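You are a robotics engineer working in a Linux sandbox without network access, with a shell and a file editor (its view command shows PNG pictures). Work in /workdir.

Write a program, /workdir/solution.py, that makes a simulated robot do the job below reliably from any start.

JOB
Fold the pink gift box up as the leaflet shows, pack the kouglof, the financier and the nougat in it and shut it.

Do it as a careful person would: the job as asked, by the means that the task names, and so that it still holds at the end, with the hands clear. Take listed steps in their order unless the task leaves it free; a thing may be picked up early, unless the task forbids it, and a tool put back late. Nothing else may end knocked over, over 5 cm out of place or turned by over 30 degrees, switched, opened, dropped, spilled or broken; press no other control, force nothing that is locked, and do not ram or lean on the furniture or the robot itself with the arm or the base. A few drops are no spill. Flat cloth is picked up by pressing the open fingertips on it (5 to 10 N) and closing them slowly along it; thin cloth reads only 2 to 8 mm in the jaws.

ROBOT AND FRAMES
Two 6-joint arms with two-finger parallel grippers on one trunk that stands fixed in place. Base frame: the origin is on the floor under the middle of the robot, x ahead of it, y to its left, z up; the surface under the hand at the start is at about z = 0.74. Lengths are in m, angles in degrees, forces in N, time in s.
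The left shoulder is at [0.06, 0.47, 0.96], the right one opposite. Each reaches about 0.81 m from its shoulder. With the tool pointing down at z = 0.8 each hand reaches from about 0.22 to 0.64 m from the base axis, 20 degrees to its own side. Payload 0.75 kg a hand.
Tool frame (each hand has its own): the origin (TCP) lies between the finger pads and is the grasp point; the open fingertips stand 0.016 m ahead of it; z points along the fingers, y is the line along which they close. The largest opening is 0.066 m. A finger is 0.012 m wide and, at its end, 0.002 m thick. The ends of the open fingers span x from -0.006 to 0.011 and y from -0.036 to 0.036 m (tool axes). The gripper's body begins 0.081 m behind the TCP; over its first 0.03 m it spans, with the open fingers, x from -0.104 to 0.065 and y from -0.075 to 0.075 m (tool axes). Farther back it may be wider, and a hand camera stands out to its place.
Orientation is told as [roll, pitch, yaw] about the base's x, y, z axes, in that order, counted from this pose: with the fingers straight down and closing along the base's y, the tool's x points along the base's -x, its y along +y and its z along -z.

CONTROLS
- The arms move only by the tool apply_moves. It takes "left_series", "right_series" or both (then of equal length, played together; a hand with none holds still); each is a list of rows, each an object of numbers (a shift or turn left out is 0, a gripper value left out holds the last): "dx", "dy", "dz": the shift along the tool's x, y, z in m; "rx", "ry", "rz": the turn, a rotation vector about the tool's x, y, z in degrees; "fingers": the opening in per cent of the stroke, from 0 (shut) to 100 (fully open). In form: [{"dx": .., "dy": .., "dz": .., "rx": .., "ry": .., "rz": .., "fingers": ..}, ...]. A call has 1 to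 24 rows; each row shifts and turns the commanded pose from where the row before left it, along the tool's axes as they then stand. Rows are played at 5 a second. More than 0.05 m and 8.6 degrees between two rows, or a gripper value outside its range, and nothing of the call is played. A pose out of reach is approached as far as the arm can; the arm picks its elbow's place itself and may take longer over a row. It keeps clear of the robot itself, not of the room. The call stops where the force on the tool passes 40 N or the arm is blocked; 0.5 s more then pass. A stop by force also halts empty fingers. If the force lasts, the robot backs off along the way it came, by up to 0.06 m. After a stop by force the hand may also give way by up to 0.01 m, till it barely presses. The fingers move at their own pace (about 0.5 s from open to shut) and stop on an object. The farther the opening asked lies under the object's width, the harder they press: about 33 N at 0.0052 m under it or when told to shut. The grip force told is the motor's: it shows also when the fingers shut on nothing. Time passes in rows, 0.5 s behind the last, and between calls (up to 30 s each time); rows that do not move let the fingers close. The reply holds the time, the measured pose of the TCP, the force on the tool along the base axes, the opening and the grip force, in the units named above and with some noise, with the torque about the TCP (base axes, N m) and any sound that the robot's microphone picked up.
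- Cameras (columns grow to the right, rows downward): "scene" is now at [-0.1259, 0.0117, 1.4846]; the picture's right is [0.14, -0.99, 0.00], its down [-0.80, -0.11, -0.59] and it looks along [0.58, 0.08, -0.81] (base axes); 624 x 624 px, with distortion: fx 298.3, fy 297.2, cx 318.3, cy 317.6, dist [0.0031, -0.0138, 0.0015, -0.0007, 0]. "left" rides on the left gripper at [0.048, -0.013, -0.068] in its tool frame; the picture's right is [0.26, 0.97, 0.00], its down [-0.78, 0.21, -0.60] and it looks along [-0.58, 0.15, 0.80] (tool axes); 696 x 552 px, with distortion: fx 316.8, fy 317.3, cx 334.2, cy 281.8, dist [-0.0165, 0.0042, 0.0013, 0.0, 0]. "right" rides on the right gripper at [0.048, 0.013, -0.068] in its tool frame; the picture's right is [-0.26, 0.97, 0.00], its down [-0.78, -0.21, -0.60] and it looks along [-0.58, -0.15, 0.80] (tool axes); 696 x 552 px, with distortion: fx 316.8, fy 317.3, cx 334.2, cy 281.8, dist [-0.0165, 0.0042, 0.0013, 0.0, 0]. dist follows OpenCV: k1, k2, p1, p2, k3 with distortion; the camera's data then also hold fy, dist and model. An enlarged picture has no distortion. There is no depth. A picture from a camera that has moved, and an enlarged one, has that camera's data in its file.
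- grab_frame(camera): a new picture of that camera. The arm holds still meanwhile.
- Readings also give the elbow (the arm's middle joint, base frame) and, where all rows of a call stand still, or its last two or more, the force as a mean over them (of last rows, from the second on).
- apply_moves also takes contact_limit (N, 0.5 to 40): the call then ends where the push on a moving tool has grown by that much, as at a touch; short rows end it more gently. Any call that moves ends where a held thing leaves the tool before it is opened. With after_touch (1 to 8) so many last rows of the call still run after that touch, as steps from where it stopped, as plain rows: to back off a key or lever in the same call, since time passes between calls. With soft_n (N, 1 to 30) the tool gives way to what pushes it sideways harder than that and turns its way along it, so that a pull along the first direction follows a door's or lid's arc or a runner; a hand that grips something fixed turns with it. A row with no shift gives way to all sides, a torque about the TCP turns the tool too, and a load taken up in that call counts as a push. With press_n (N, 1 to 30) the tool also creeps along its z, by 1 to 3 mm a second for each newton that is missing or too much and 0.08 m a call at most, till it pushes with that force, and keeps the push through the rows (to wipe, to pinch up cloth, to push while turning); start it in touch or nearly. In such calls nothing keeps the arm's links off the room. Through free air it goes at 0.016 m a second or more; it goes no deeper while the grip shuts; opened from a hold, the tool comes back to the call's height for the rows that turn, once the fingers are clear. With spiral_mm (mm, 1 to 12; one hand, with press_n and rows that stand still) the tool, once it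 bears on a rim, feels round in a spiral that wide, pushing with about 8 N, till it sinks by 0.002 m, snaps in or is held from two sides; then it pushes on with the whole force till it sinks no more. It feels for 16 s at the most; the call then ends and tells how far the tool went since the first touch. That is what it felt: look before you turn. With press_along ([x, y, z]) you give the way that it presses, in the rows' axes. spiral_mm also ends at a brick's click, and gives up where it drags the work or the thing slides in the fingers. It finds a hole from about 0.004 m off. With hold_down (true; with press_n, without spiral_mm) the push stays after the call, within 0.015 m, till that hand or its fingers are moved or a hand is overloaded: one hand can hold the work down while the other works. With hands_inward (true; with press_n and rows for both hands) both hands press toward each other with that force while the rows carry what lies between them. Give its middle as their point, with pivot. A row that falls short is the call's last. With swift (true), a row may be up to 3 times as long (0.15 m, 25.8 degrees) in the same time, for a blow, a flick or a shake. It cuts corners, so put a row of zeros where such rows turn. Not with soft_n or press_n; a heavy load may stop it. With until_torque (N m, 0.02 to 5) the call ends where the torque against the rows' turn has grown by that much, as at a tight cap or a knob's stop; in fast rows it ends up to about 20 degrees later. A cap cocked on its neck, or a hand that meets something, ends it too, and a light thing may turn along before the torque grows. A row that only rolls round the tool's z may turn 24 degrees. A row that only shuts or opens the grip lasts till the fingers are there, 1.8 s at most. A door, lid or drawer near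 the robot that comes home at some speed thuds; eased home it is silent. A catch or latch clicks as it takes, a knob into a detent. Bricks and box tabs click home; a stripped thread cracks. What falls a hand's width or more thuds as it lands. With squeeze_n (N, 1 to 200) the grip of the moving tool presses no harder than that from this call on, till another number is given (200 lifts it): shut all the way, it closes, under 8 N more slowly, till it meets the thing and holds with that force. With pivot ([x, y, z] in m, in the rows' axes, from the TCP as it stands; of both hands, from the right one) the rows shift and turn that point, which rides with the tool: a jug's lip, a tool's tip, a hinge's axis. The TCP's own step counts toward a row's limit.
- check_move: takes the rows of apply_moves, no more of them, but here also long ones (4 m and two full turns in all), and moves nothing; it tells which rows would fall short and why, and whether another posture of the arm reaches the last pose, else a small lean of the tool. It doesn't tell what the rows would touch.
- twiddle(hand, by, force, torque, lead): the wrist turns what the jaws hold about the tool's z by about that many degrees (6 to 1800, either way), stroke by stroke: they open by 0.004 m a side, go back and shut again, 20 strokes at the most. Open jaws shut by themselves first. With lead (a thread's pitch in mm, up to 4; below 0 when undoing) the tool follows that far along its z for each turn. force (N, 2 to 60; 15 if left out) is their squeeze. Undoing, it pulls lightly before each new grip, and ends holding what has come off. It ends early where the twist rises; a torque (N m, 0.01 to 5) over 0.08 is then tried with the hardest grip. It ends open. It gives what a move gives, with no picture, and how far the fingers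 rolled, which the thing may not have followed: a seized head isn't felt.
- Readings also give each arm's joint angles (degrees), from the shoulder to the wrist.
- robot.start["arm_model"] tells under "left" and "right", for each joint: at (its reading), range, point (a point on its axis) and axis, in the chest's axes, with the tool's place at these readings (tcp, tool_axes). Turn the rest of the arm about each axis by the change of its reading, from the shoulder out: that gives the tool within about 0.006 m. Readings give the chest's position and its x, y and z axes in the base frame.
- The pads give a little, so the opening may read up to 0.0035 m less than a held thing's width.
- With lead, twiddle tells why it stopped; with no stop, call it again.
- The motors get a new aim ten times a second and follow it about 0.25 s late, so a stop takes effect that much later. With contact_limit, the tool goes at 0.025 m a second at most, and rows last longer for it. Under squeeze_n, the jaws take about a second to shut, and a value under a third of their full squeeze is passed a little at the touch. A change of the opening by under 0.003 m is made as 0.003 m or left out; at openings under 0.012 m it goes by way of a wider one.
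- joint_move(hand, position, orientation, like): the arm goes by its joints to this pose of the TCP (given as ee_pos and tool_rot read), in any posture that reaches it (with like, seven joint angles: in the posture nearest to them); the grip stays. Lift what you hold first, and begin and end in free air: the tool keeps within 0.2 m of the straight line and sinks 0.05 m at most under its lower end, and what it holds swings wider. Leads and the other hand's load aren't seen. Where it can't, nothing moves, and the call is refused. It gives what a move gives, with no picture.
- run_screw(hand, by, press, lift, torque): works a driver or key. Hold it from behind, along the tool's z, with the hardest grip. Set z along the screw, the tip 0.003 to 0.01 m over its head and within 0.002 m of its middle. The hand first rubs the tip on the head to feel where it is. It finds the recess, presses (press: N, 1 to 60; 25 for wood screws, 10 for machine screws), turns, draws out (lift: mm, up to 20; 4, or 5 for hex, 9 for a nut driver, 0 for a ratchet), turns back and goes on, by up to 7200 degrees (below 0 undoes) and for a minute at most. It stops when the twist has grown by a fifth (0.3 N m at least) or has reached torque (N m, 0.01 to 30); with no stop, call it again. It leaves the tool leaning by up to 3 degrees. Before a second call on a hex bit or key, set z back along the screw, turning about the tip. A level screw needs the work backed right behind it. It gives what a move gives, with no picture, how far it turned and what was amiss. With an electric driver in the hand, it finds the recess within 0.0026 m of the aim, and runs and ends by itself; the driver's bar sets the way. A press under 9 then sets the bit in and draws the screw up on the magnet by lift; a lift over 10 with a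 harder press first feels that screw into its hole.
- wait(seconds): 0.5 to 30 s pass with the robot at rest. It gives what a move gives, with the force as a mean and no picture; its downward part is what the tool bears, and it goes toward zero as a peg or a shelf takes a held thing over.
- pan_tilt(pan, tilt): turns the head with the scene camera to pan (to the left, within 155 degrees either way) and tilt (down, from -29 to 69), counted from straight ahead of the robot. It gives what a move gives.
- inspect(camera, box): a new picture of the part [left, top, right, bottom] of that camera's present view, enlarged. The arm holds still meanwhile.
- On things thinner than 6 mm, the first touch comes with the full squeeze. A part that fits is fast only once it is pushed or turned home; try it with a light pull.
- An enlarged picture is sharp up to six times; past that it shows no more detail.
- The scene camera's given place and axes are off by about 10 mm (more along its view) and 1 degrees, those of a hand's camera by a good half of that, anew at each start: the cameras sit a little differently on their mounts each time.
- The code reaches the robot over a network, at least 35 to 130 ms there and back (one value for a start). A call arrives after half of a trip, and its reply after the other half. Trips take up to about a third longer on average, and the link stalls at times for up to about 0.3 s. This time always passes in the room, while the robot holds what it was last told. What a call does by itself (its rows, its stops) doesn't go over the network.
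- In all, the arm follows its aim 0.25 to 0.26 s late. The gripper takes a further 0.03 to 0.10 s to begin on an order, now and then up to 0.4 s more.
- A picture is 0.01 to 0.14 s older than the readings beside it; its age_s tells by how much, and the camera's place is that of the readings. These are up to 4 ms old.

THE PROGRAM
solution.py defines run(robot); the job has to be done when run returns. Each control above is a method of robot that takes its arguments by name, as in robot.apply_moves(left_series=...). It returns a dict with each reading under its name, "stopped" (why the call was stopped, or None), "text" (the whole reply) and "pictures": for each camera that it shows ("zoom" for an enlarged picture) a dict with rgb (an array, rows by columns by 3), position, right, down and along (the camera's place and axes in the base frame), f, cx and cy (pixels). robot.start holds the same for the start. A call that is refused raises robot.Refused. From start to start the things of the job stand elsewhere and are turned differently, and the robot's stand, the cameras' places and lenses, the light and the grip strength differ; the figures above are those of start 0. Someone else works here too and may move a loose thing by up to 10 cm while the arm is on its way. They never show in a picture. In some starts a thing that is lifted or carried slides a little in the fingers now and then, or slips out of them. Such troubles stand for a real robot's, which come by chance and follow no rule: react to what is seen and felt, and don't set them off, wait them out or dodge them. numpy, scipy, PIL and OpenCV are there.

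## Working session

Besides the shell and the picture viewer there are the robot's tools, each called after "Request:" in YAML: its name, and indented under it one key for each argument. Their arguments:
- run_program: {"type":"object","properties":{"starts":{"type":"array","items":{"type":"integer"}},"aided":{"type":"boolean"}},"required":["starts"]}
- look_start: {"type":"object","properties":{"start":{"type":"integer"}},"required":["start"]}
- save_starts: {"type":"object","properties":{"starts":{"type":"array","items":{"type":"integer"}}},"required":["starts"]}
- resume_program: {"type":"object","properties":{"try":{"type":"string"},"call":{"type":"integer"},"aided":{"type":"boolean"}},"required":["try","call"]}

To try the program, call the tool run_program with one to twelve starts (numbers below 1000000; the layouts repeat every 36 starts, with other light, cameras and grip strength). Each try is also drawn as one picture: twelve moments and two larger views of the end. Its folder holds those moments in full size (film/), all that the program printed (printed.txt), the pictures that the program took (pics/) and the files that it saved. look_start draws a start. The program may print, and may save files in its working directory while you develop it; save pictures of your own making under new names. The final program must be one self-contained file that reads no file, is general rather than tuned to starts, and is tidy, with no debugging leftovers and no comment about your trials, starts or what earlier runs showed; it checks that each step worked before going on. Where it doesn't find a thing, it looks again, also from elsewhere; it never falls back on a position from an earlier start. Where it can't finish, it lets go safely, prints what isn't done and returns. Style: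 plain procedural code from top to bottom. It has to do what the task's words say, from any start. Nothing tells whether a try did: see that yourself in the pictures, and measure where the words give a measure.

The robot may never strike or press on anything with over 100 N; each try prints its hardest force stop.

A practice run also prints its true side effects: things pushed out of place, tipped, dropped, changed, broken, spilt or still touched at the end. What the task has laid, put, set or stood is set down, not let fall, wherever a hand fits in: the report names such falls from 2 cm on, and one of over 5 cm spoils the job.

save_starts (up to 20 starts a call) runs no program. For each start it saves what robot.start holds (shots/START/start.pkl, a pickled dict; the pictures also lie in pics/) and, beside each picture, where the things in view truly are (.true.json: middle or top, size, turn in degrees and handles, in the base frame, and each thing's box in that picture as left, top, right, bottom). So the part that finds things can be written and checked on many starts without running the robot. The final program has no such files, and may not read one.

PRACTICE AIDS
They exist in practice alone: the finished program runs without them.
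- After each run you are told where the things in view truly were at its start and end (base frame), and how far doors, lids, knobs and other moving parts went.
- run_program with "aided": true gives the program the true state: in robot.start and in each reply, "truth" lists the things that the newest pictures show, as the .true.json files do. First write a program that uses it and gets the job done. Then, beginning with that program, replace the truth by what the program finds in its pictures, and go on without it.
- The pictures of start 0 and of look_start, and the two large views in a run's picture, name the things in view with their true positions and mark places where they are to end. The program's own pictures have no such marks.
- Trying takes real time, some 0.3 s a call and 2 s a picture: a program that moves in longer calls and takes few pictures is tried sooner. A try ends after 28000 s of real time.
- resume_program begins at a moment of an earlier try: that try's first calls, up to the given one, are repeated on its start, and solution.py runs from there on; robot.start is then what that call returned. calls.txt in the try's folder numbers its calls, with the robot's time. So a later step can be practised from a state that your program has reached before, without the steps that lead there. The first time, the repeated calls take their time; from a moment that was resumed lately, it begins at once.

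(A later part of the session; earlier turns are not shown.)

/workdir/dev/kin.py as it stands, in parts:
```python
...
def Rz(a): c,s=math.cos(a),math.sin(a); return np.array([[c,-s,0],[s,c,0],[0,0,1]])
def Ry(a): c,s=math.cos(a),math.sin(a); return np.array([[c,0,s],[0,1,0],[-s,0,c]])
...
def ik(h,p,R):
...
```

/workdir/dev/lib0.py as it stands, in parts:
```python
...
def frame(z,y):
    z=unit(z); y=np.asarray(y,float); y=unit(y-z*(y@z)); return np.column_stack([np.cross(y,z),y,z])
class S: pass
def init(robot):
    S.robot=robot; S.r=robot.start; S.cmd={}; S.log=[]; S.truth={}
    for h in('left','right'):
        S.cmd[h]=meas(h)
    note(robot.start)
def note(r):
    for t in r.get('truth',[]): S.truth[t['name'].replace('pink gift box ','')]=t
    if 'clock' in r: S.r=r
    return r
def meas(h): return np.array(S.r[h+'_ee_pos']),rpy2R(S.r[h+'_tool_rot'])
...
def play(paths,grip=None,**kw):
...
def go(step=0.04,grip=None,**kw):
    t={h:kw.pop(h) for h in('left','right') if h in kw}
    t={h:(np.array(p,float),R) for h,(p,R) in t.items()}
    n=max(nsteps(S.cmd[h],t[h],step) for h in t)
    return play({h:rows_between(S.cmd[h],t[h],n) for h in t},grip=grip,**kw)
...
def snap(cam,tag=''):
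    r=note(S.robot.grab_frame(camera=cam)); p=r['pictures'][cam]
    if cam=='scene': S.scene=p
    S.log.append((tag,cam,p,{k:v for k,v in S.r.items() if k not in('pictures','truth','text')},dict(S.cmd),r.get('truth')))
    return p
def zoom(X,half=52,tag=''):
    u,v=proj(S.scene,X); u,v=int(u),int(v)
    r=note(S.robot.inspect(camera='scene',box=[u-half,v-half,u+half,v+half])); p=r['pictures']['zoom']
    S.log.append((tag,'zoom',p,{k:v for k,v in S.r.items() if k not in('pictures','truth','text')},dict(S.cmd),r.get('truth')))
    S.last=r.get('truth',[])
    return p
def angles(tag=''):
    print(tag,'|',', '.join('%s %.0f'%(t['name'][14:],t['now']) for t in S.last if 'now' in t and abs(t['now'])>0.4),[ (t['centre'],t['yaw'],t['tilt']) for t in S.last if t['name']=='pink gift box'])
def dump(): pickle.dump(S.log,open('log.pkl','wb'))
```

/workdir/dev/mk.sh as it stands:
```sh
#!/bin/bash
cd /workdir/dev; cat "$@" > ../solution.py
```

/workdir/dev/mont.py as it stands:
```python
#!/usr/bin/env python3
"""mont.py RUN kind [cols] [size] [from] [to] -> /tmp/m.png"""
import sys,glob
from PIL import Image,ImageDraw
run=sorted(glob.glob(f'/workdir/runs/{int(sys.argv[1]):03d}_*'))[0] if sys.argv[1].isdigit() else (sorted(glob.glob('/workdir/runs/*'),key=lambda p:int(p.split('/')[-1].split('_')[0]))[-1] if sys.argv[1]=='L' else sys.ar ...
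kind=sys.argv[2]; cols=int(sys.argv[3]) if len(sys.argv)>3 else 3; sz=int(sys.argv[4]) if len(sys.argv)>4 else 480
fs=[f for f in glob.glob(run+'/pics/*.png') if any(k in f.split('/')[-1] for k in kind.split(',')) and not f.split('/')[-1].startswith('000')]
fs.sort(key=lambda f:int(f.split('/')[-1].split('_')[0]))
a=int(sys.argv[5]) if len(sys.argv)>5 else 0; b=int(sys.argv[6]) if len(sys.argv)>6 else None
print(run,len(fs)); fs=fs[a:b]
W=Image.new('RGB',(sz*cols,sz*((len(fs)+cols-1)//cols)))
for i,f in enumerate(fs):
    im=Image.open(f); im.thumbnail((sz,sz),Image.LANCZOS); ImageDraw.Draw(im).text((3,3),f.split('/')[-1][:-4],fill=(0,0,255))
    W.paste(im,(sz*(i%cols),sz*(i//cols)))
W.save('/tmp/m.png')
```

View /tmp/r.png

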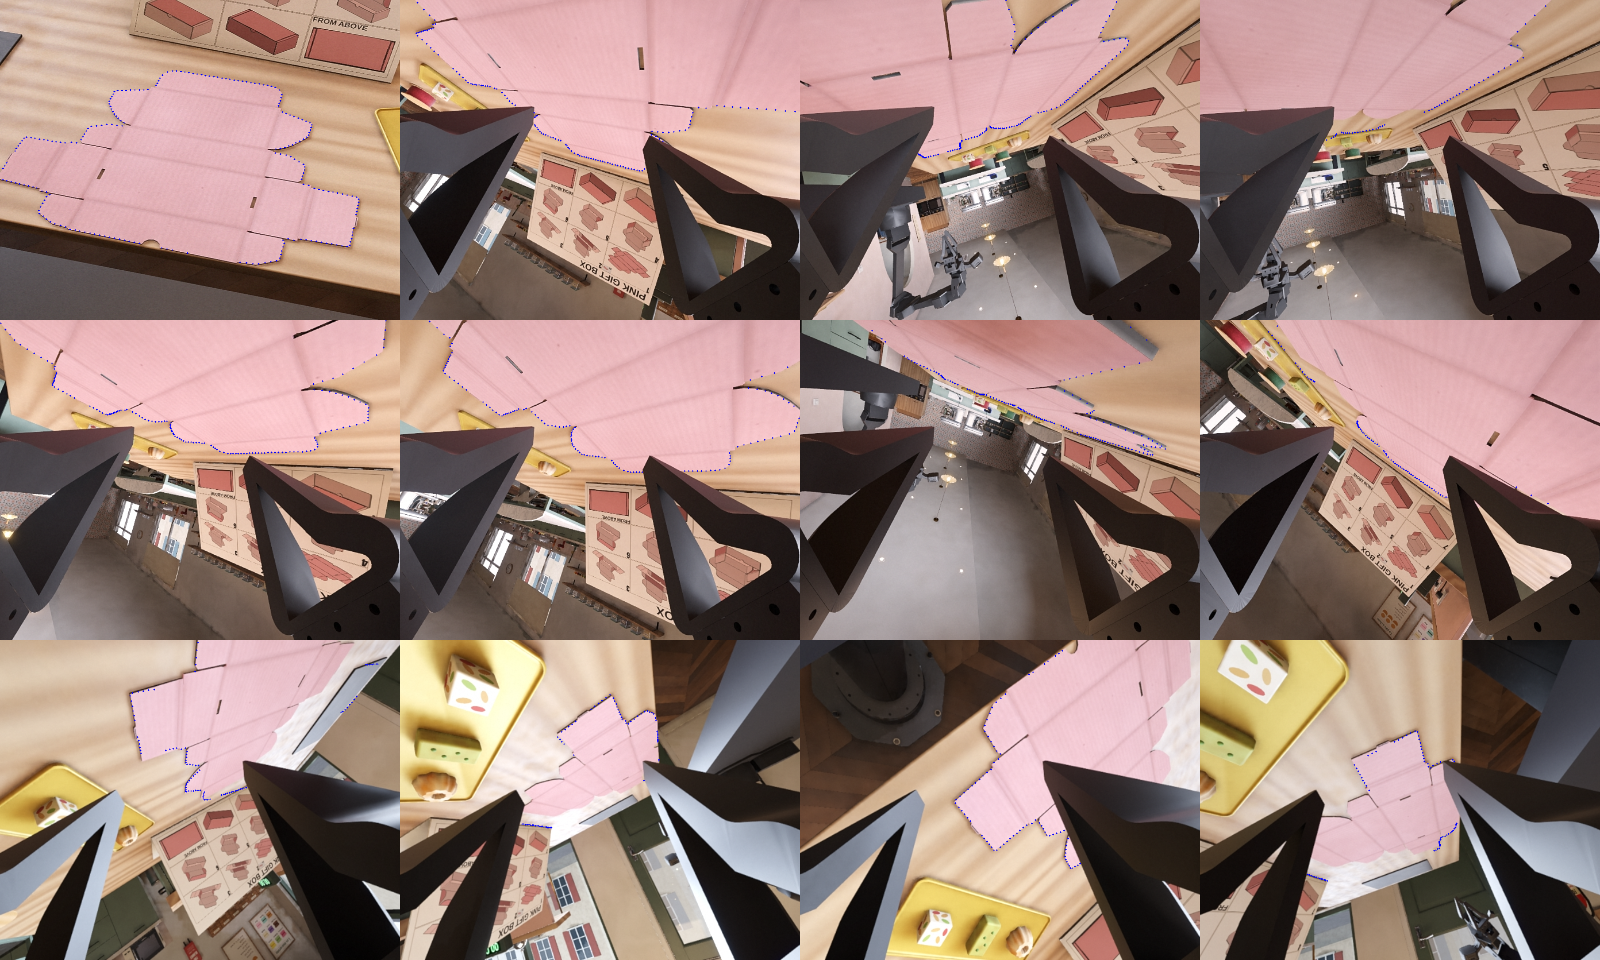

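```bash
cd /workdir/dev; cat > ex.py <<'E'
def boxframe():
    t=S.truth['pink gift box']; S.B=Rz(math.radians(t['yaw'])); S.c=np.array([*t['centre'][:2],0.74])
def W(u,v,z): return S.c+S.B@np.array([u,v,z])/1000
def Bx(p): return np.round(S.B.T@(p-S.c)*1000,1)
def ori(az,tilt,ydir):
    a,t=math.radians(az),math.radians(tilt)
    return S.B@frame([math.sin(t)*math.cos(a),math.sin(t)*math.sin(a),-math.cos(t)],ydir)
def pose(tip,R,off=(0,0,0.016)): return (np.asarray(tip)-R@np.array(off),R)
def tipshow(h,off=(0,0,0.016),tag=''):
    p,R=meas(h); c=S.cmd[h]
    print(tag,h[0],'cmd',Bx(c[0]+c[1]@off),'tip',Bx(p+R@off),'F',np.round(S.B.T@S.r[h+'_ft_force'],1),np.round(Rot.from_matrix(R@c[1].T).as_rotvec(degrees=True),1))
def hold(h,n=2): return play({h:[S.cmd[h]]*n})
E
cat > e3.py <<'E'
def run(robot):
    init(robot); boxframe(); note(robot.pan_tilt(pan=15,tilt=53)); snap('scene')
    RR=ori(170,27,[0,-1,0]); RR=ori(165,27,[1,0,0]) if 0 else RR
    for y in([0,1,0],[0,-1,0],[1,0,0],[-1,0,0]): print(ik('right',*pose(W(70,0,10),ori(165,27,y))), ik('left',*pose(W(-240,0,10),ori(0,40,y))))
    RR=ori(165,27,[-1,0,0]); RL=ori(0,40,[-1,0,0])
    go(right=pose(W(70,0,60),RR),left=pose(W(-260,0,70),RL),grip={'right':0})
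    for z in (30,20,14,10,7,4,1,-2,-5,-8,-11):
        go(right=pose(W(70,0,z),RR)); tipshow('right')
    off=(0.002,0.034,0.016)
    print(RL@off)
    for z in (30,20,14,10,7,4,1,-2,-5,-8):
        go(left=pose(W(-250,28,z),RL,off)); tipshow('left',off)
    zoom(W(-200,0,0)); zoom(W(70,0,0)); snap('left')
    dump()
E
./mk.sh lib0.py kin.py ex.py e3.py
```

```text
(no output)
```

Request:
run_program:
  starts: [8]
  aided: true

```text
start 8: the program ran to its end; ended at 21 s after 27 calls; force stops 0; side effects: wj parcel is still touched; picture: runs/006_start8/film.png
truly, at the start (base frame, m): pink gift box middle [0.377, 0.146, 0.741], turned -91.0 degrees; kouglof middle [0.586, -0.151, 0.755], turned 110.0 degrees; pink gift box inside top [0.381, 0.146, 0.743], turned -91.0 degrees; financier middle [0.51, -0.178, 0.753], turned 110.0 degrees; nougat middle [0.435, -0.205, 0.754], turned 110.0 degrees; pink gift box front wall middle [0.297, 0.148, 0.741], turned to 0.0 degrees (shut 90.0, open 0.0); pink gift box right front ear middle [0.295, 0.021, 0.741], turned to -0.0 degrees (shut 90.0, open 0.0); pink gift box back wall middle [0.458, 0.145, 0.741], turned to -0.0 degrees (shut 90.0, open 0.0); pink gift box left front ear middle [0.3, 0.275, 0.741], turned to -0.0 degrees (shut 90.0, open 0.0); pink gift box right outer wall middle [0.374, 0.009, 0.741], turned to -0.0 degrees (shut 90.0, open 0.0); pink gift box right inner wall middle [0.373, -0.055, 0.741], turned to 0.0 degrees (shut 90.0, open 0.0); pink gift box left outer wall middle [0.38, 0.284, 0.741], turned to -0.0 degrees (shut 90.0, open 0.0); pink gift box right wall top middle [0.374, -0.023, 0.741], turned to -0.0 degrees (shut 90.0, open 0.0); pink gift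 box right back ear middle [0.454, 0.018, 0.741], turned to 0.0 degrees (shut 90.0, open 0.0); pink gift box left wall top middle [0.38, 0.316, 0.741], turned to -0.0 degrees (shut 90.0, open 0.0); pink gift box left back ear middle [0.458, 0.272, 0.741], turned to 0.0 degrees (shut 90.0, open 0.0)
truly, at the end (base frame, m): pink gift box middle [0.38, 0.151, 0.741], turned -91.0 degrees; kouglof middle [0.586, -0.151, 0.755], turned 110.0 degrees; pink gift box inside top [0.384, 0.151, 0.743], turned -91.0 degrees; financier middle [0.51, -0.178, 0.753], turned 110.0 degrees; nougat middle [0.435, -0.205, 0.754], turned 110.0 degrees; pink gift box left inner wall middle [0.384, 0.353, 0.741], turned to -0.0 degrees (shut 90.0, open 0.0); pink gift box right outer wall middle [0.377, 0.014, 0.742], turned to 0.0 degrees (shut 90.0, open 0.0); pink gift box left wall top middle [0.384, 0.321, 0.742], turned to -0.0 degrees (shut 90.0, open 0.0); pink gift box right front ear middle [0.298, 0.026, 0.742], turned to 0.0 degrees (shut 90.0, open 0.0); pink gift box right wall top middle [0.376, -0.019, 0.742], turned to -0.0 degrees (shut 90.0, open 0.0); pink gift box left outer wall middle [0.383, 0.289, 0.742], turned to 0.0 degrees (shut 90.0, open 0.0); pink gift box right back ear middle [0.456, 0.022, 0.742], turned to 0.0 degrees (shut 90.0, open 0.0); pink gift box front wall middle [0.3, 0.153, 0.742], turned to 0.0 degrees (shut 90.0, open 0.0); pink gift box back wall middle [0.46, 0.149, 0.741], turned to -0.0 degrees (shut 90.0, open 0.0); pink gift box left back ear middle [0.462, 0.277, 0.742], turned to 0.0 degrees (shut 90.0, open 0.0); pink gift box right inner wall middle [0.375, -0.05, 0.742], turned to -0.0 degrees (shut 90.0, open 0.0)
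truly, parts that move: pink gift box front wall turns from 90 (shut) to 0 (open) degrees: 0 at the start, 0 to 0 on the way, 0 at the end; pink gift box right front ear turns from 90 (shut) to 0 (open) degrees: -0 at the start, -0 to -0 on the way, 0 at the end; pink gift box back wall turns from 90 (shut) to 0 (open) degrees: -0 at the start, -0 to -0 on the way, -0 at the end; pink gift box left front ear turns from 90 (shut) to 0 (open) degrees: -0 at the start, -0 to -0 on the way, -0 at the end; pink gift box right outer wall turns from 90 (shut) to 0 (open) degrees: -0 at the start, -0 to -0 on the way, 0 at the end; pink gift box right inner wall turns from 90 (shut) to 0 (open) degrees: 0 at the start, 0 to 0 on the way, -0 at the end; pink gift box left outer wall turns from 90 (shut) to 0 (open) degrees: -0 at the start, -0 to -0 on the way, 0 at the end; pink gift box right wall top turns from 90 (shut) to 0 (open) degrees: -0 at the start, -0 to -0 on the way, -0 at the end
[ 57.41817698  53.20074019  66.68234154  13.12281613  34.79614439
 140.87569366] [  -9.57544636   30.44924036  125.04748139   56.07121562   49.59963668
 -147.6311782 ]
[ 57.41817698  53.20074019  66.68234154  13.12281613  34.79614439
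 -39.12430634] [ -9.57544636  30.44924036 125.04748139  56.07121562  49.59963668
  32.3688218 ]
[  57.41817698   53.20074019   66.68234154   13.12281613   34.79614439
 -132.43403088] [ -9.57544636  30.44924036 125.04748139  56.07121562  49.59963668
 122.3688218 ]
[57.41817698 53.20074019 66.68234154 13.12281613 34.79614439 47.56596912] [ -9.57544636  30.44924036 125.04748139  56.07121562  49.59963668
 -57.6311782 ]
 r cmd [70.  0. 30.] tip [72.   1.2 31.3] F [ 3.  -1.6  2. ] [-0.4  0.2 -0.5]
 r cmd [70.  0. 20.] tip [72.6  0.6 20.1] F [ 3.9 -2.5  2.2] [-0.5  0.3 -0.5]
 r cmd [70.  0. 14.] tip [71.7  1.  15.7] F [ 3.6 -1.9  0.7] [-0.4  0.3 -0.5]
 r cmd [70.  0. 10.] tip [72.3  0.8  9.8] F [ 4.3 -2.   1.7] [-0.5  0.4 -0.4]
 r cmd [70.  0.  7.] tip [72.2  0.8  7.7] F [ 3.5 -2.9  1.2] [-0.5  0.3 -0.4]
 r cmd [70.  0.  4.] tip [71.5  1.1  5.8] F [ 2.3 -2.1  1.6] [-0.3  0.2 -0.4]
 r cmd [70.  0.  1.] tip [72.3  0.5  1. ] F [ 4.9 -3.   0.8] [-0.5  0.4 -0.5]
 r cmd [70.  0. -2.] tip [71.9  0.8 -0.4] F [ 4.5 -3.5  2.3] [-0.4  0.3 -0.5]
 r cmd [70.  0. -5.] tip [70.4  1.6 -0.5] F [ 5.3 -1.9  4.7] [-0.1  0.2 -0.4]
 r cmd [70.  0. -8.] tip [68.3  2.9 -0.4] F [ 4.9 -3.8  7.4] [ 0.3  0.  -0.5]
 r cmd [ 70.   0. -11.] tip [67.4  3.5 -0.8] F [ 5.5 -3.7  8.2] [ 0.6 -0.2 -0.5]
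[-0.00172463  0.01579341 -0.03411149]
 l cmd [-250.   28.   30.] tip [-244.9   25.6   31.9] F [-0.4 -1.8  1.5] [-0.8 -0.3 -0.4]
 l cmd [-250.   28.   20.] tip [-245.    25.9   21.9] F [ 0.5 -2.3  2.1] [-0.8  0.1  0. ]
 l cmd [-250.   28.   14.] tip [-244.8   25.7   15.5] F [-0.1 -2.1  1.1] [-0.8  0.1  0. ]
 l cmd [-250.   28.   10.] tip [-244.7   25.6   11.2] F [-0.6 -2.1  2. ] [-0.9  0.1  0.1]
 l cmd [-250.   28.    7.] tip [-245.    25.7    8.5] F [ 0.4 -2.3  1.8] [-0.8  0.1  0. ]
 l cmd [-250.   28.    4.] tip [-245.1   26.1    5.7] F [-0.5 -2.4  1.5] [-0.8  0.  -0. ]
 l cmd [-250.   28.    1.] tip [-245.    26.1    2.9] F [ 0.4 -2.   2.4] [-0.8  0.1  0. ]
 l cmd [-250.   28.   -2.] tip [-245.1   26.3    2. ] F [-2.9 -5.6  8.6] [-0.9  0.  -0. ]
 l cmd [-250.   28.   -5.] tip [-245.3   26.3    1.8] F [-3.4 -8.8 15.4] [-1.1  0.   0.2]
 l cmd [-250.   28.   -8.] tip [-245.9   26.4    1.6] F [ -5.2 -10.6  23.6] [-1.4  0.   0.2]
```

```bash
cd /workdir/dev; cat > last.sh <<'E'
#!/bin/bash
d=$(ls -d /workdir/runs/* | sort -t/ -k4 -n | tail -1); echo $d; cat $d/printed.txt; tail -1 $d/calls.txt
E
chmod +x last.sh; ./last.sh | head -16; ./mont.py L zoom,left 3 520
```

```text
/workdir/runs/006_start8
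[ 57.41817698  53.20074019  66.68234154  13.12281613  34.79614439
 140.87569366] [  -9.57544636   30.44924036  125.04748139   56.07121562   49.59963668
 -147.6311782 ]
[ 57.41817698  53.20074019  66.68234154  13.12281613  34.79614439
 -39.12430634] [ -9.57544636  30.44924036 125.04748139  56.07121562  49.59963668
  32.3688218 ]
[  57.41817698   53.20074019   66.68234154   13.12281613   34.79614439
 -132.43403088] [ -9.57544636  30.44924036 125.04748139  56.07121562  49.59963668
 122.3688218 ]
[57.41817698 53.20074019 66.68234154 13.12281613 34.79614439 47.56596912] [ -9.57544636  30.44924036 125.04748139  56.07121562  49.59963668
 -57.6311782 ]
 r cmd [70.  0. 30.] tip [72.   1.2 31.3] F [ 3.  -1.6  2. ] [-0.4  0.2 -0.5]
 r cmd [70.  0. 20.] tip [72.6  0.6 20.1] F [ 3.9 -2.5  2.2] [-0.5  0.3 -0.5]
 r cmd [70.  0. 14.] tip [71.7  1.  15.7] F [ 3.6 -1.9  0.7] [-0.4  0.3 -0.5]
 r cmd [70.  0. 10.] tip [72.3  0.8  9.8] F [ 4.3 -2.   1.7] [-0.5  0.4 -0.4]
/workdir/runs/006_start8 3
```

View /tmp/m.png

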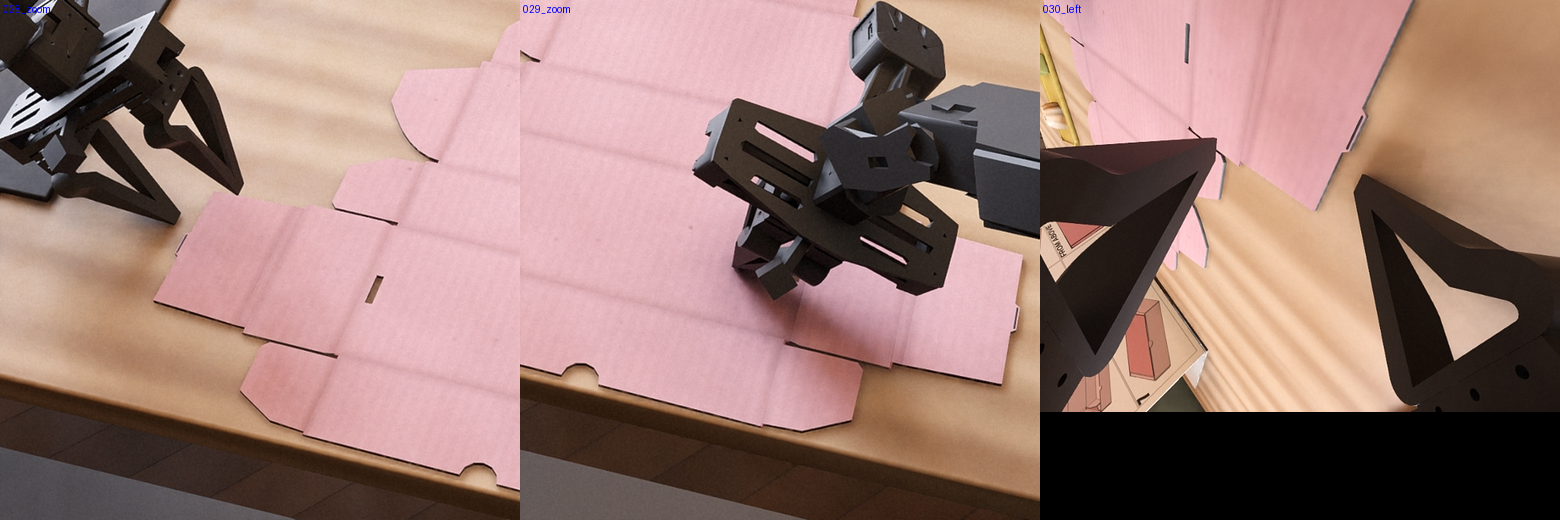

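```bash
cd /workdir/dev; cat > e3.py <<'E'
def run(robot):
    init(robot); boxframe(); note(robot.pan_tilt(pan=15,tilt=53)); snap('scene')
    RR=ori(165,27,[-1,0,0]); RL=ori(0,40,[-1,0,0])
    go(right=pose(W(70,0,60),RR),left=pose(W(-260,0,70),RL),grip={'right':0})
    go(right=pose(W(70,0,5),RR)); go(right=pose(W(74,-2,-16),RR),step=0.005); tipshow('right')
    off=(0.002,0.034,0.016)
    go(left=pose(W(-252,28,10),RL,off));go(left=pose(W(-252,28,-1),RL,off),step=0.004); tipshow('left',off)
    for u in range(-248,-215,4):
        go(left=pose(W(u,28,-1),RL,off)); tipshow('left',off)
    zoom(W(-200,0,0)); angles(); snap('left')
    for u,z in((-218,3),(-217,8),(-216,14),(-212,24),(-205,40)):
        go(left=pose(W(u,28,z),RL,off)); tipshow('left',off); zoom(W(-200,0,0)); angles()
    dump()
E
./mk.sh lib0.py kin.py ex.py e3.py
```

```text
(no output)
```

Request:
run_program:
  starts: [8]
  aided: true

```text
start 8: the program ran to its end; ended at 21 s after 28 calls; force stops 0; side effects: wj parcel is still touched; picture: runs/007_start8/film.png
truly, at the start (base frame, m): pink gift box middle [0.377, 0.146, 0.741], turned -91.0 degrees; kouglof middle [0.586, -0.151, 0.755], turned 110.0 degrees; pink gift box inside top [0.381, 0.146, 0.743], turned -91.0 degrees; financier middle [0.51, -0.178, 0.753], turned 110.0 degrees; nougat middle [0.435, -0.205, 0.754], turned 110.0 degrees; pink gift box front wall middle [0.297, 0.148, 0.741], turned to 0.0 degrees (shut 90.0, open 0.0); pink gift box right front ear middle [0.295, 0.021, 0.741], turned to -0.0 degrees (shut 90.0, open 0.0); pink gift box back wall middle [0.458, 0.145, 0.741], turned to -0.0 degrees (shut 90.0, open 0.0); pink gift box left front ear middle [0.3, 0.275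, 0.741], turned to -0.0 degrees (shut 90.0, open 0.0); pink gift box right outer wall middle [0.374, 0.009, 0.741], turned to -0.0 degrees (shut 90.0, open 0.0); pink gift box right inner wall middle [0.373, -0.055, 0.741], turned to 0.0 degrees (shut 90.0, open 0.0); pink gift box left outer wall middle [0.38, 0.284, 0.741], turned to -0.0 degrees (shut 90.0, open 0.0); pink gift box right wall top middle [0.374, -0.023, 0.741], turned to -0.0 degrees (shut 90.0, open 0.0); pink gift box right back ear middle [0.454, 0.018, 0.741], turned to 0.0 degrees (shut 90.0, open 0.0); pink gift box left wall top middle [0.38, 0.316, 0.741], turned to -0.0 degrees (shut 90.0, open 0.0); pink gift box left back ear middle [0.458, 0.272, 0.741], turned to 0.0 degrees (shut 90.0, open 0.0)
truly, at the end (base frame, m): pink gift box middle [0.38, 0.149, 0.741], turned -92.0 degrees; kouglof middle [0.586, -0.151, 0.755], turned 110.0 degrees; pink gift box inside top [0.384, 0.149, 0.743], turned -92.0 degrees; financier middle [0.51, -0.178, 0.753], turned 110.0 degrees; nougat middle [0.435, -0.205, 0.754], turned 110.0 degrees; pink gift box right outer wall middle [0.376, 0.012, 0.742], turned to 0.0 degrees (shut 90.0, open 0.0); pink gift box left inner wall middle [0.386, 0.35, 0.743], turned to 1.0 degrees (shut 90.0, open 0.0); pink gift box left wall top middle [0.385, 0.319, 0.742], turned to 0.9 degrees (shut 90.0, open 0.0); pink gift box left outer wall middle [0.384, 0.287, 0.742], turned to 0.2 degrees (shut 90.0, open 0.0); pink gift box right front ear middle [0.297, 0.024, 0.742], turned to 0.0 degrees (shut 90.0, open 0.0); pink gift box right wall top middle [0.375, -0.021, 0.742], turned to -0.0 degrees (shut 90.0, open 0.0); pink gift box right back ear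 middle [0.455, 0.019, 0.742], turned to 0.0 degrees (shut 90.0, open 0.0); pink gift box left back ear middle [0.463, 0.274, 0.742], turned to 0.0 degrees (shut 90.0, open 0.0); pink gift box front wall middle [0.3, 0.152, 0.742], turned to 0.0 degrees (shut 90.0, open 0.0); pink gift box back wall middle [0.461, 0.147, 0.742], turned to 0.0 degrees (shut 90.0, open 0.0); pink gift box right inner wall middle [0.374, -0.052, 0.742], turned to -0.0 degrees (shut 90.0, open 0.0)
truly, parts that move: pink gift box front wall turns from 90 (shut) to 0 (open) degrees: 0 at the start, 0 to 0 on the way, 0 at the end; pink gift box right front ear turns from 90 (shut) to 0 (open) degrees: -0 at the start, -0 to -0 on the way, 0 at the end; pink gift box back wall turns from 90 (shut) to 0 (open) degrees: -0 at the start, -0 to -0 on the way, 0 at the end; pink gift box left front ear turns from 90 (shut) to 0 (open) degrees: -0 at the start, -0 to -0 on the way, -0 at the end; pink gift box right outer wall turns from 90 (shut) to 0 (open) degrees: -0 at the start, -0 to -0 on the way, 0 at the end; pink gift box right inner wall turns from 90 (shut) to 0 (open) degrees: 0 at the start, 0 to 0 on the way, -0 at the end; pink gift box left outer wall turns from 90 (shut) to 0 (open) degrees: -0 at the start, -0 to 1.3 on the way, 0.2 at the end; pink gift box right wall top turns from 90 (shut) to 0 (open) degrees: -0 at the start, -0 to -0 on the way, -0 at the end
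 r cmd [ 74.  -2. -16.] tip [68.5  4.8 -0.7] F [ 4.1 -2.1  8.8] [ 1.2 -0.6 -0.5]
 l cmd [-252.   28.   -1.] tip [-247.4   25.6    2.2] F [-2.3 -4.   5.9] [-0.8  0.1  0.1]
 l cmd [-248.   28.   -1.] tip [-247.    26.4    2.6] F [-2.9 -4.9  6.1] [-0.8  0.1  0.4]
 l cmd [-244.   28.   -1.] tip [-246.9   27.4    2.4] F [-5.  -6.3  9. ] [-0.8  0.   0.6]
 l cmd [-240.   28.   -1.] tip [-246.5   27.6    2.2] F [-7.6 -6.8 11.8] [-0.8  0.1  1. ]
 l cmd [-236.   28.   -1.] tip [-245.6   28.5    2.1] F [-9.8 -8.5 14.5] [-0.8  0.1  1.4]
 l cmd [-232.   28.   -1.] tip [-241.1   30.8    2.1] F [-7.8 -3.9 10.5] [-0.7 -0.2  1.6]
 l cmd [-228.   28.   -1.] tip [-232.3   31.2    2.6] F [-1.8 -1.4  1.6] [-0.7 -0.4  1. ]
 l cmd [-224.   28.   -1.] tip [-231.3   31.7    2.4] F [-6.6 -1.2  8.4] [-0.7 -0.3  1.3]
 l cmd [-220.   28.   -1.] tip [-230.3   33.     2.2] F [-9.4 -3.   9.7] [-0.6 -0.5  1.7]
 l cmd [-216.   28.   -1.] tip [-230.3   33.2    2.1] F [-11.3  -4.4  12.9] [-0.5 -0.4  2. ]
 |  [([0.38, 0.15, 0.741], -92.0, 0)]
 l cmd [-218.   28.    3.] tip [-229.9   33.7    2.2] F [-8.5  0.1  3.6] [-0.4 -0.4  2.1]
 |  [([0.38, 0.15, 0.741], -92.0, 0)]
 l cmd [-217.   28.    8.] tip [-230.    33.4    3.6] F [-7.7  2.7 -2.3] [-0.1 -0.2  2.1]
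 | left outer wall 1 [([0.38, 0.15, 0.741], -92.0, 0)]
 l cmd [-216.   28.   14.] tip [-229.5   33.5    8.4] F [-8.   1.3 -1.8] [ 0.1 -0.2  2.1]
 | left inner wall 2, left wall top 2, left outer wall 1 [([0.38, 0.149, 0.741], -92.0, 0)]
 l cmd [-212.   28.   24.] tip [-207.5   28.1   20. ] F [-0.6  2.1 -2.4] [-0.7  0.3 -0.2]
 | left inner wall 1, left wall top 1 [([0.38, 0.149, 0.741], -92.0, 0)]
 l cmd [-205.   28.   40.] tip [-202.1   29.4   36.3] F [-1.5  3.7 -1.6] [-0.8  0.2  0.2]
 | left inner wall 1, left wall top 1 [([0.38, 0.149, 0.741], -92.0, 0)]
```

```bash
cd /workdir/dev; ./mont.py L zoom,left 4 400
```

```text
/workdir/runs/007_start8 7
```

View /tmp/m.png

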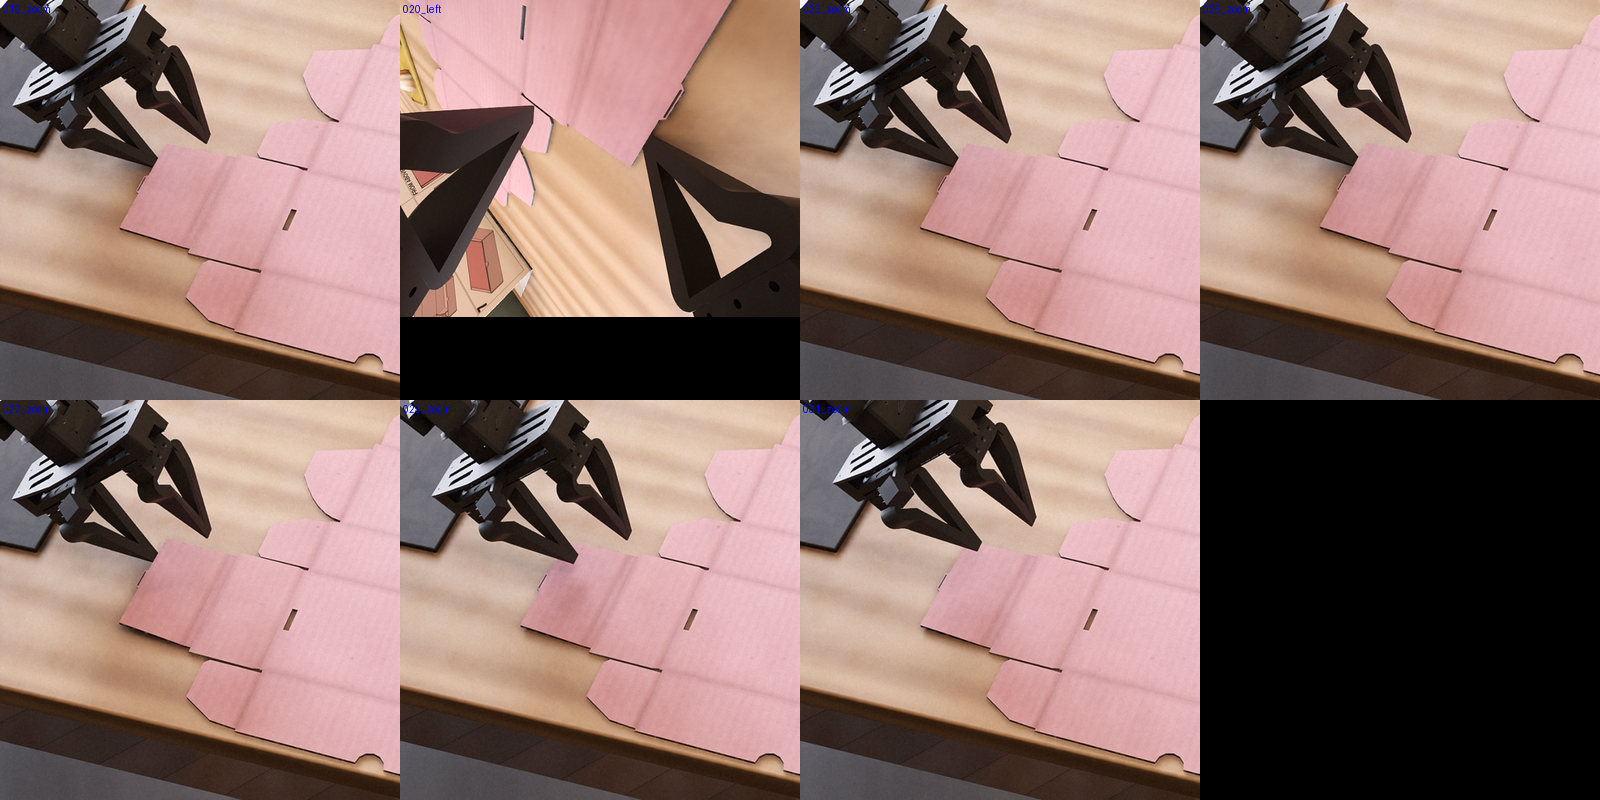

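```bash
cd /workdir/dev; cat > e3.py <<'E'
def run(robot):
    init(robot); boxframe(); note(robot.pan_tilt(pan=15,tilt=53)); snap('scene')
    RR=ori(165,27,[-1,0,0]); RL=ori(0,18,[-1,0,0])
    go(right=pose(W(70,0,60),RR),left=pose(W(-260,0,70),RL),grip={'right':0})
    go(right=pose(W(70,0,5),RR)); go(right=pose(W(74,-2,-20),RR),step=0.005); tipshow('right')
    off=(0.002,0.034,0.016)
    go(left=pose(W(-248,28,10),RL,off));go(left=pose(W(-248,28,0),RL,off),step=0.004); tipshow('left',off)
    for u in range(-244,-200,4):
        go(left=pose(W(u,28,0),RL,off)); tipshow('left',off)
        if u in(-224,-212): zoom(W(-200,0,0)); angles()
    zoom(W(-200,0,0)); angles(); snap('left')
    for u,z in((-204,4),(-204,8),(-204,14),(-204,24),(-200,40)):
        go(left=pose(W(u,28,z),RL,off)); tipshow('left',off); zoom(W(-200,0,0)); angles()
    dump()
E
./mk.sh lib0.py kin.py ex.py e3.py
```

```text
(no output)
```

Request:
run_program:
  starts: [8]
  aided: true

```text
start 8: the program ran to its end; ended at 23 s after 32 calls; force stops 0; side effects: wj parcel is still touched; wj parcel left inner is still touched; picture: runs/008_start8/film.png
truly, at the start (base frame, m): pink gift box middle [0.377, 0.146, 0.741], turned -91.0 degrees; kouglof middle [0.586, -0.151, 0.755], turned 110.0 degrees; pink gift box inside top [0.381, 0.146, 0.743], turned -91.0 degrees; financier middle [0.51, -0.178, 0.753], turned 110.0 degrees; nougat middle [0.435, -0.205, 0.754], turned 110.0 degrees; pink gift box front wall middle [0.297, 0.148, 0.741], turned to 0.0 degrees (shut 90.0, open 0.0); pink gift box right front ear middle [0.295, 0.021, 0.741], turned to -0.0 degrees (shut 90.0, open 0.0); pink gift box back wall middle [0.458, 0.145, 0.741], turned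 to -0.0 degrees (shut 90.0, open 0.0); pink gift box left front ear middle [0.3, 0.275, 0.741], turned to -0.0 degrees (shut 90.0, open 0.0); pink gift box right outer wall middle [0.374, 0.009, 0.741], turned to -0.0 degrees (shut 90.0, open 0.0); pink gift box right inner wall middle [0.373, -0.055, 0.741], turned to 0.0 degrees (shut 90.0, open 0.0); pink gift box left outer wall middle [0.38, 0.284, 0.741], turned to -0.0 degrees (shut 90.0, open 0.0); pink gift box right wall top middle [0.374, -0.023, 0.741], turned to -0.0 degrees (shut 90.0, open 0.0); pink gift box right back ear middle [0.454, 0.018, 0.741], turned to 0.0 degrees (shut 90.0, open 0.0); pink gift box left wall top middle [0.38, 0.316, 0.741], turned to -0.0 degrees (shut 90.0, open 0.0); pink gift box left back ear middle [0.458, 0.272, 0.741], turned to 0.0 degrees (shut 90.0, open 0.0)
truly, at the end (base frame, m): pink gift box middle [0.382, 0.14, 0.741], turned -92.0 degrees; kouglof middle [0.586, -0.151, 0.755], turned 110.0 degrees; pink gift box inside top [0.386, 0.139, 0.743], turned -92.0 degrees; nougat middle [0.435, -0.205, 0.754], turned 110.0 degrees; pink gift box left inner wall middle [0.388, 0.335, 0.761], turned to 18.8 degrees (shut 90.0, open 0.0); pink gift box left wall top middle [0.387, 0.309, 0.743], turned to 18.6 degrees (shut 90.0, open 0.0); pink gift box right outer wall middle [0.377, 0.002, 0.742], turned to 0.1 degrees (shut 90.0, open 0.0); pink gift box left outer wall middle [0.386, 0.277, 0.741], turned to -0.0 degrees (shut 90.0, open 0.0); pink gift box front wall middle [0.301, 0.142, 0.742], turned to 0.0 degrees (shut 90.0, open 0.0); pink gift box right front ear middle [0.298, 0.015, 0.742], turned to 0.0 degrees (shut 90.0, open 0.0); pink gift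 box left back ear middle [0.465, 0.264, 0.742], turned to 0.0 degrees (shut 90.0, open 0.0); pink gift box back wall middle [0.462, 0.137, 0.742], turned to 0.0 degrees (shut 90.0, open 0.0); pink gift box right back ear middle [0.456, 0.01, 0.742], turned to 0.0 degrees (shut 90.0, open 0.0); pink gift box right wall top middle [0.376, -0.03, 0.742], turned to -0.0 degrees (shut 90.0, open 0.0); pink gift box left front ear middle [0.307, 0.27, 0.742], turned to 0.0 degrees (shut 90.0, open 0.0); pink gift box right inner wall middle [0.375, -0.062, 0.742], turned to -0.0 degrees (shut 90.0, open 0.0)
truly, parts that move: pink gift box front wall turns from 90 (shut) to 0 (open) degrees: 0 at the start, 0 to 0 on the way, 0 at the end; pink gift box right front ear turns from 90 (shut) to 0 (open) degrees: -0 at the start, -0 to -0 on the way, 0 at the end; pink gift box back wall turns from 90 (shut) to 0 (open) degrees: -0 at the start, -0 to -0 on the way, 0 at the end; pink gift box left front ear turns from 90 (shut) to 0 (open) degrees: -0 at the start, -0 to -0 on the way, 0 at the end; pink gift box right outer wall turns from 90 (shut) to 0 (open) degrees: -0 at the start, -0 to 0.1 on the way, 0.1 at the end; pink gift box right inner wall turns from 90 (shut) to 0 (open) degrees: 0 at the start, 0 to 0 on the way, -0 at the end; pink gift box left outer wall turns from 90 (shut) to 0 (open) degrees: -0 at the start, -0 to 2 on the way, -0 at the end; pink gift box right wall top turns from 90 (shut) to 0 (open) degrees: -0 at the start, -0 to -0 on the way, -0 at the end
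 r cmd [ 74.  -2. -20.] tip [66.2  4.4 -0.7] F [ 4.8 -2.4 12.3] [ 1.7 -0.8 -0.4]
 l cmd [-248.   28.    0.] tip [-244.5   25.4    1.7] F [-1.1 -2.   1.5] [-0.7  0.4  0.4]
 l cmd [-244.   28.    0.] tip [-241.2   25.9    1.3] F [-0.9 -2.6  1.3] [-0.7  0.2  0. ]
 l cmd [-240.   28.    0.] tip [-237.6   25.4    1. ] F [-0.4 -1.4  1.5] [-0.7  0.2 -0.1]
 l cmd [-236.   28.    0.] tip [-234.7   26.5    1.5] F [-1.3 -2.8  1.1] [-0.7  0.2  0.2]
 l cmd [-232.   28.    0.] tip [-234.5   26.9    1.4] F [-2.9 -3.3  1. ] [-0.7  0.2  0.6]
 l cmd [-228.   28.    0.] tip [-234.5   27.5    1.2] F [-5.1 -3.5  3.4] [-0.5  0.2  0.9]
 l cmd [-224.   28.    0.] tip [-234.7   28.1    1. ] F [-7.3 -4.   2.5] [-0.3  0.1  1.4]
 |  [([0.38, 0.152, 0.741], -91.0, 0)]
 l cmd [-220.   28.    0.] tip [-234.3   29.     0.9] F [-9.6 -2.8  3. ] [-0.2  0.1  1.7]
 l cmd [-216.   28.    0.] tip [-232.8   31.     0.8] F [-11.2  -2.    0.8] [-0.  -0.2  1.9]
 l cmd [-212.   28.    0.] tip [-231.7   32.4    0.6] F [-11.5  -1.9   1.3] [ 0.1 -0.3  2.1]
 |  [([0.382, 0.149, 0.741], -92.0, 0)]
 l cmd [-208.   28.    0.] tip [-229.6   33.7    0.6] F [-13.4  -2.    1.7] [ 0.1 -0.4  2.3]
 l cmd [-204.   28.    0.] tip [-225.    33.5    0.6] F [-12.2  -1.    1.5] [ 0.1 -0.5  2.2]
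 |  [([0.382, 0.142, 0.741], -92.0, 0)]
 l cmd [-204.   28.    4.] tip [-222.6   33.2    1. ] F [-10.8   2.4  -1.5] [ 0.1 -0.3  2.1]
 |  [([0.382, 0.14, 0.741], -92.0, 0)]
 l cmd [-204.   28.    8.] tip [-222.4   31.9    2.4] F [-10.4   3.4  -2.4] [0.2 0.1 2.1]
 | left outer wall 1 [([0.382, 0.14, 0.741], -92.0, 0)]
 l cmd [-204.   28.   14.] tip [-222.1   32.     8.3] F [-10.    1.7  -1.9] [0.2 0.1 1.9]
 | left inner wall 2, left wall top 2, left outer wall 2 [([0.382, 0.14, 0.741], -92.0, 0)]
 l cmd [-204.   28.   24.] tip [-219.6   31.7   19.5] F [-8.4  2.6 -1.2] [ 0.1 -0.   1.8]
 | left inner wall 10, left wall top 9 [([0.382, 0.14, 0.741], -92.0, 0)]
 l cmd [-200.   28.   40.] tip [-211.4   31.2   36.3] F [-5.3  2.9  0.1] [-0.1 -0.1  1.4]
 | left inner wall 19, left wall top 19 [([0.382, 0.14, 0.741], -92.0, 0)]
```

```bash
cd /workdir/dev; cat > e4.py <<'E'
def run(robot):
    init(robot); boxframe(); note(robot.pan_tilt(pan=15,tilt=53)); snap('scene')
    RR=ori(180,35,[-1,0,0]); RL=ori(90,15,[0,1,0])
    RL=S.B@Ry(math.radians(-25))@S.B.T@RL
    off=(0.002,-0.034,0.016)
    print(ik('left',*pose(W(-60,-120,0),RL,off)),RL@off)
    go(right=pose(W(85,20,60),RR),left=pose(W(-60,-120,70),RL,off),grip={'right':0})
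    go(right=pose(W(85,20,5),RR)); go(right=pose(W(90,17,-22),RR),step=0.005); tipshow('right')
    zoom(W(0,-50,0)); boxframe()
    go(left=pose(W(-60,-135,10),RL,off));go(left=pose(W(-60,-135,-10),RL,off),step=0.004); tipshow('left',off)
    def arc(a,r): return pose(W(-60,-51.5-r*math.cos(math.radians(a)),r*math.sin(math.radians(a))),RL,off)
    go(left=pose(W(-60,-108,-10),RL,off),step=0.004); tipshow('left',off);zoom(W(0,-50,0)); angles()
    for a in(30,60,90,120,150):
        go(left=arc(0,55),step=0.004) if a==30 else None
        play({'left':[arc(b,50 if a==30 else 45) for b in np.arange(0 if a==30 else 5,a+1,5)]}); tipshow('left',off,a); zoom(W(0,-50,0)); angles()
        play({'left':[arc(b,48) for b in np.arange(a,14,-8)]}); go(left=arc(5,75),step=0.01); zoom(W(0,-50,0)); angles('released')
        if a==90:
            note(robot.wait(seconds=20)); zoom(W(0,-50,0)); angles('20s')
    dump()
E
./mk.sh lib0.py kin.py ex.py e4.py
```

```text
(no output)
```

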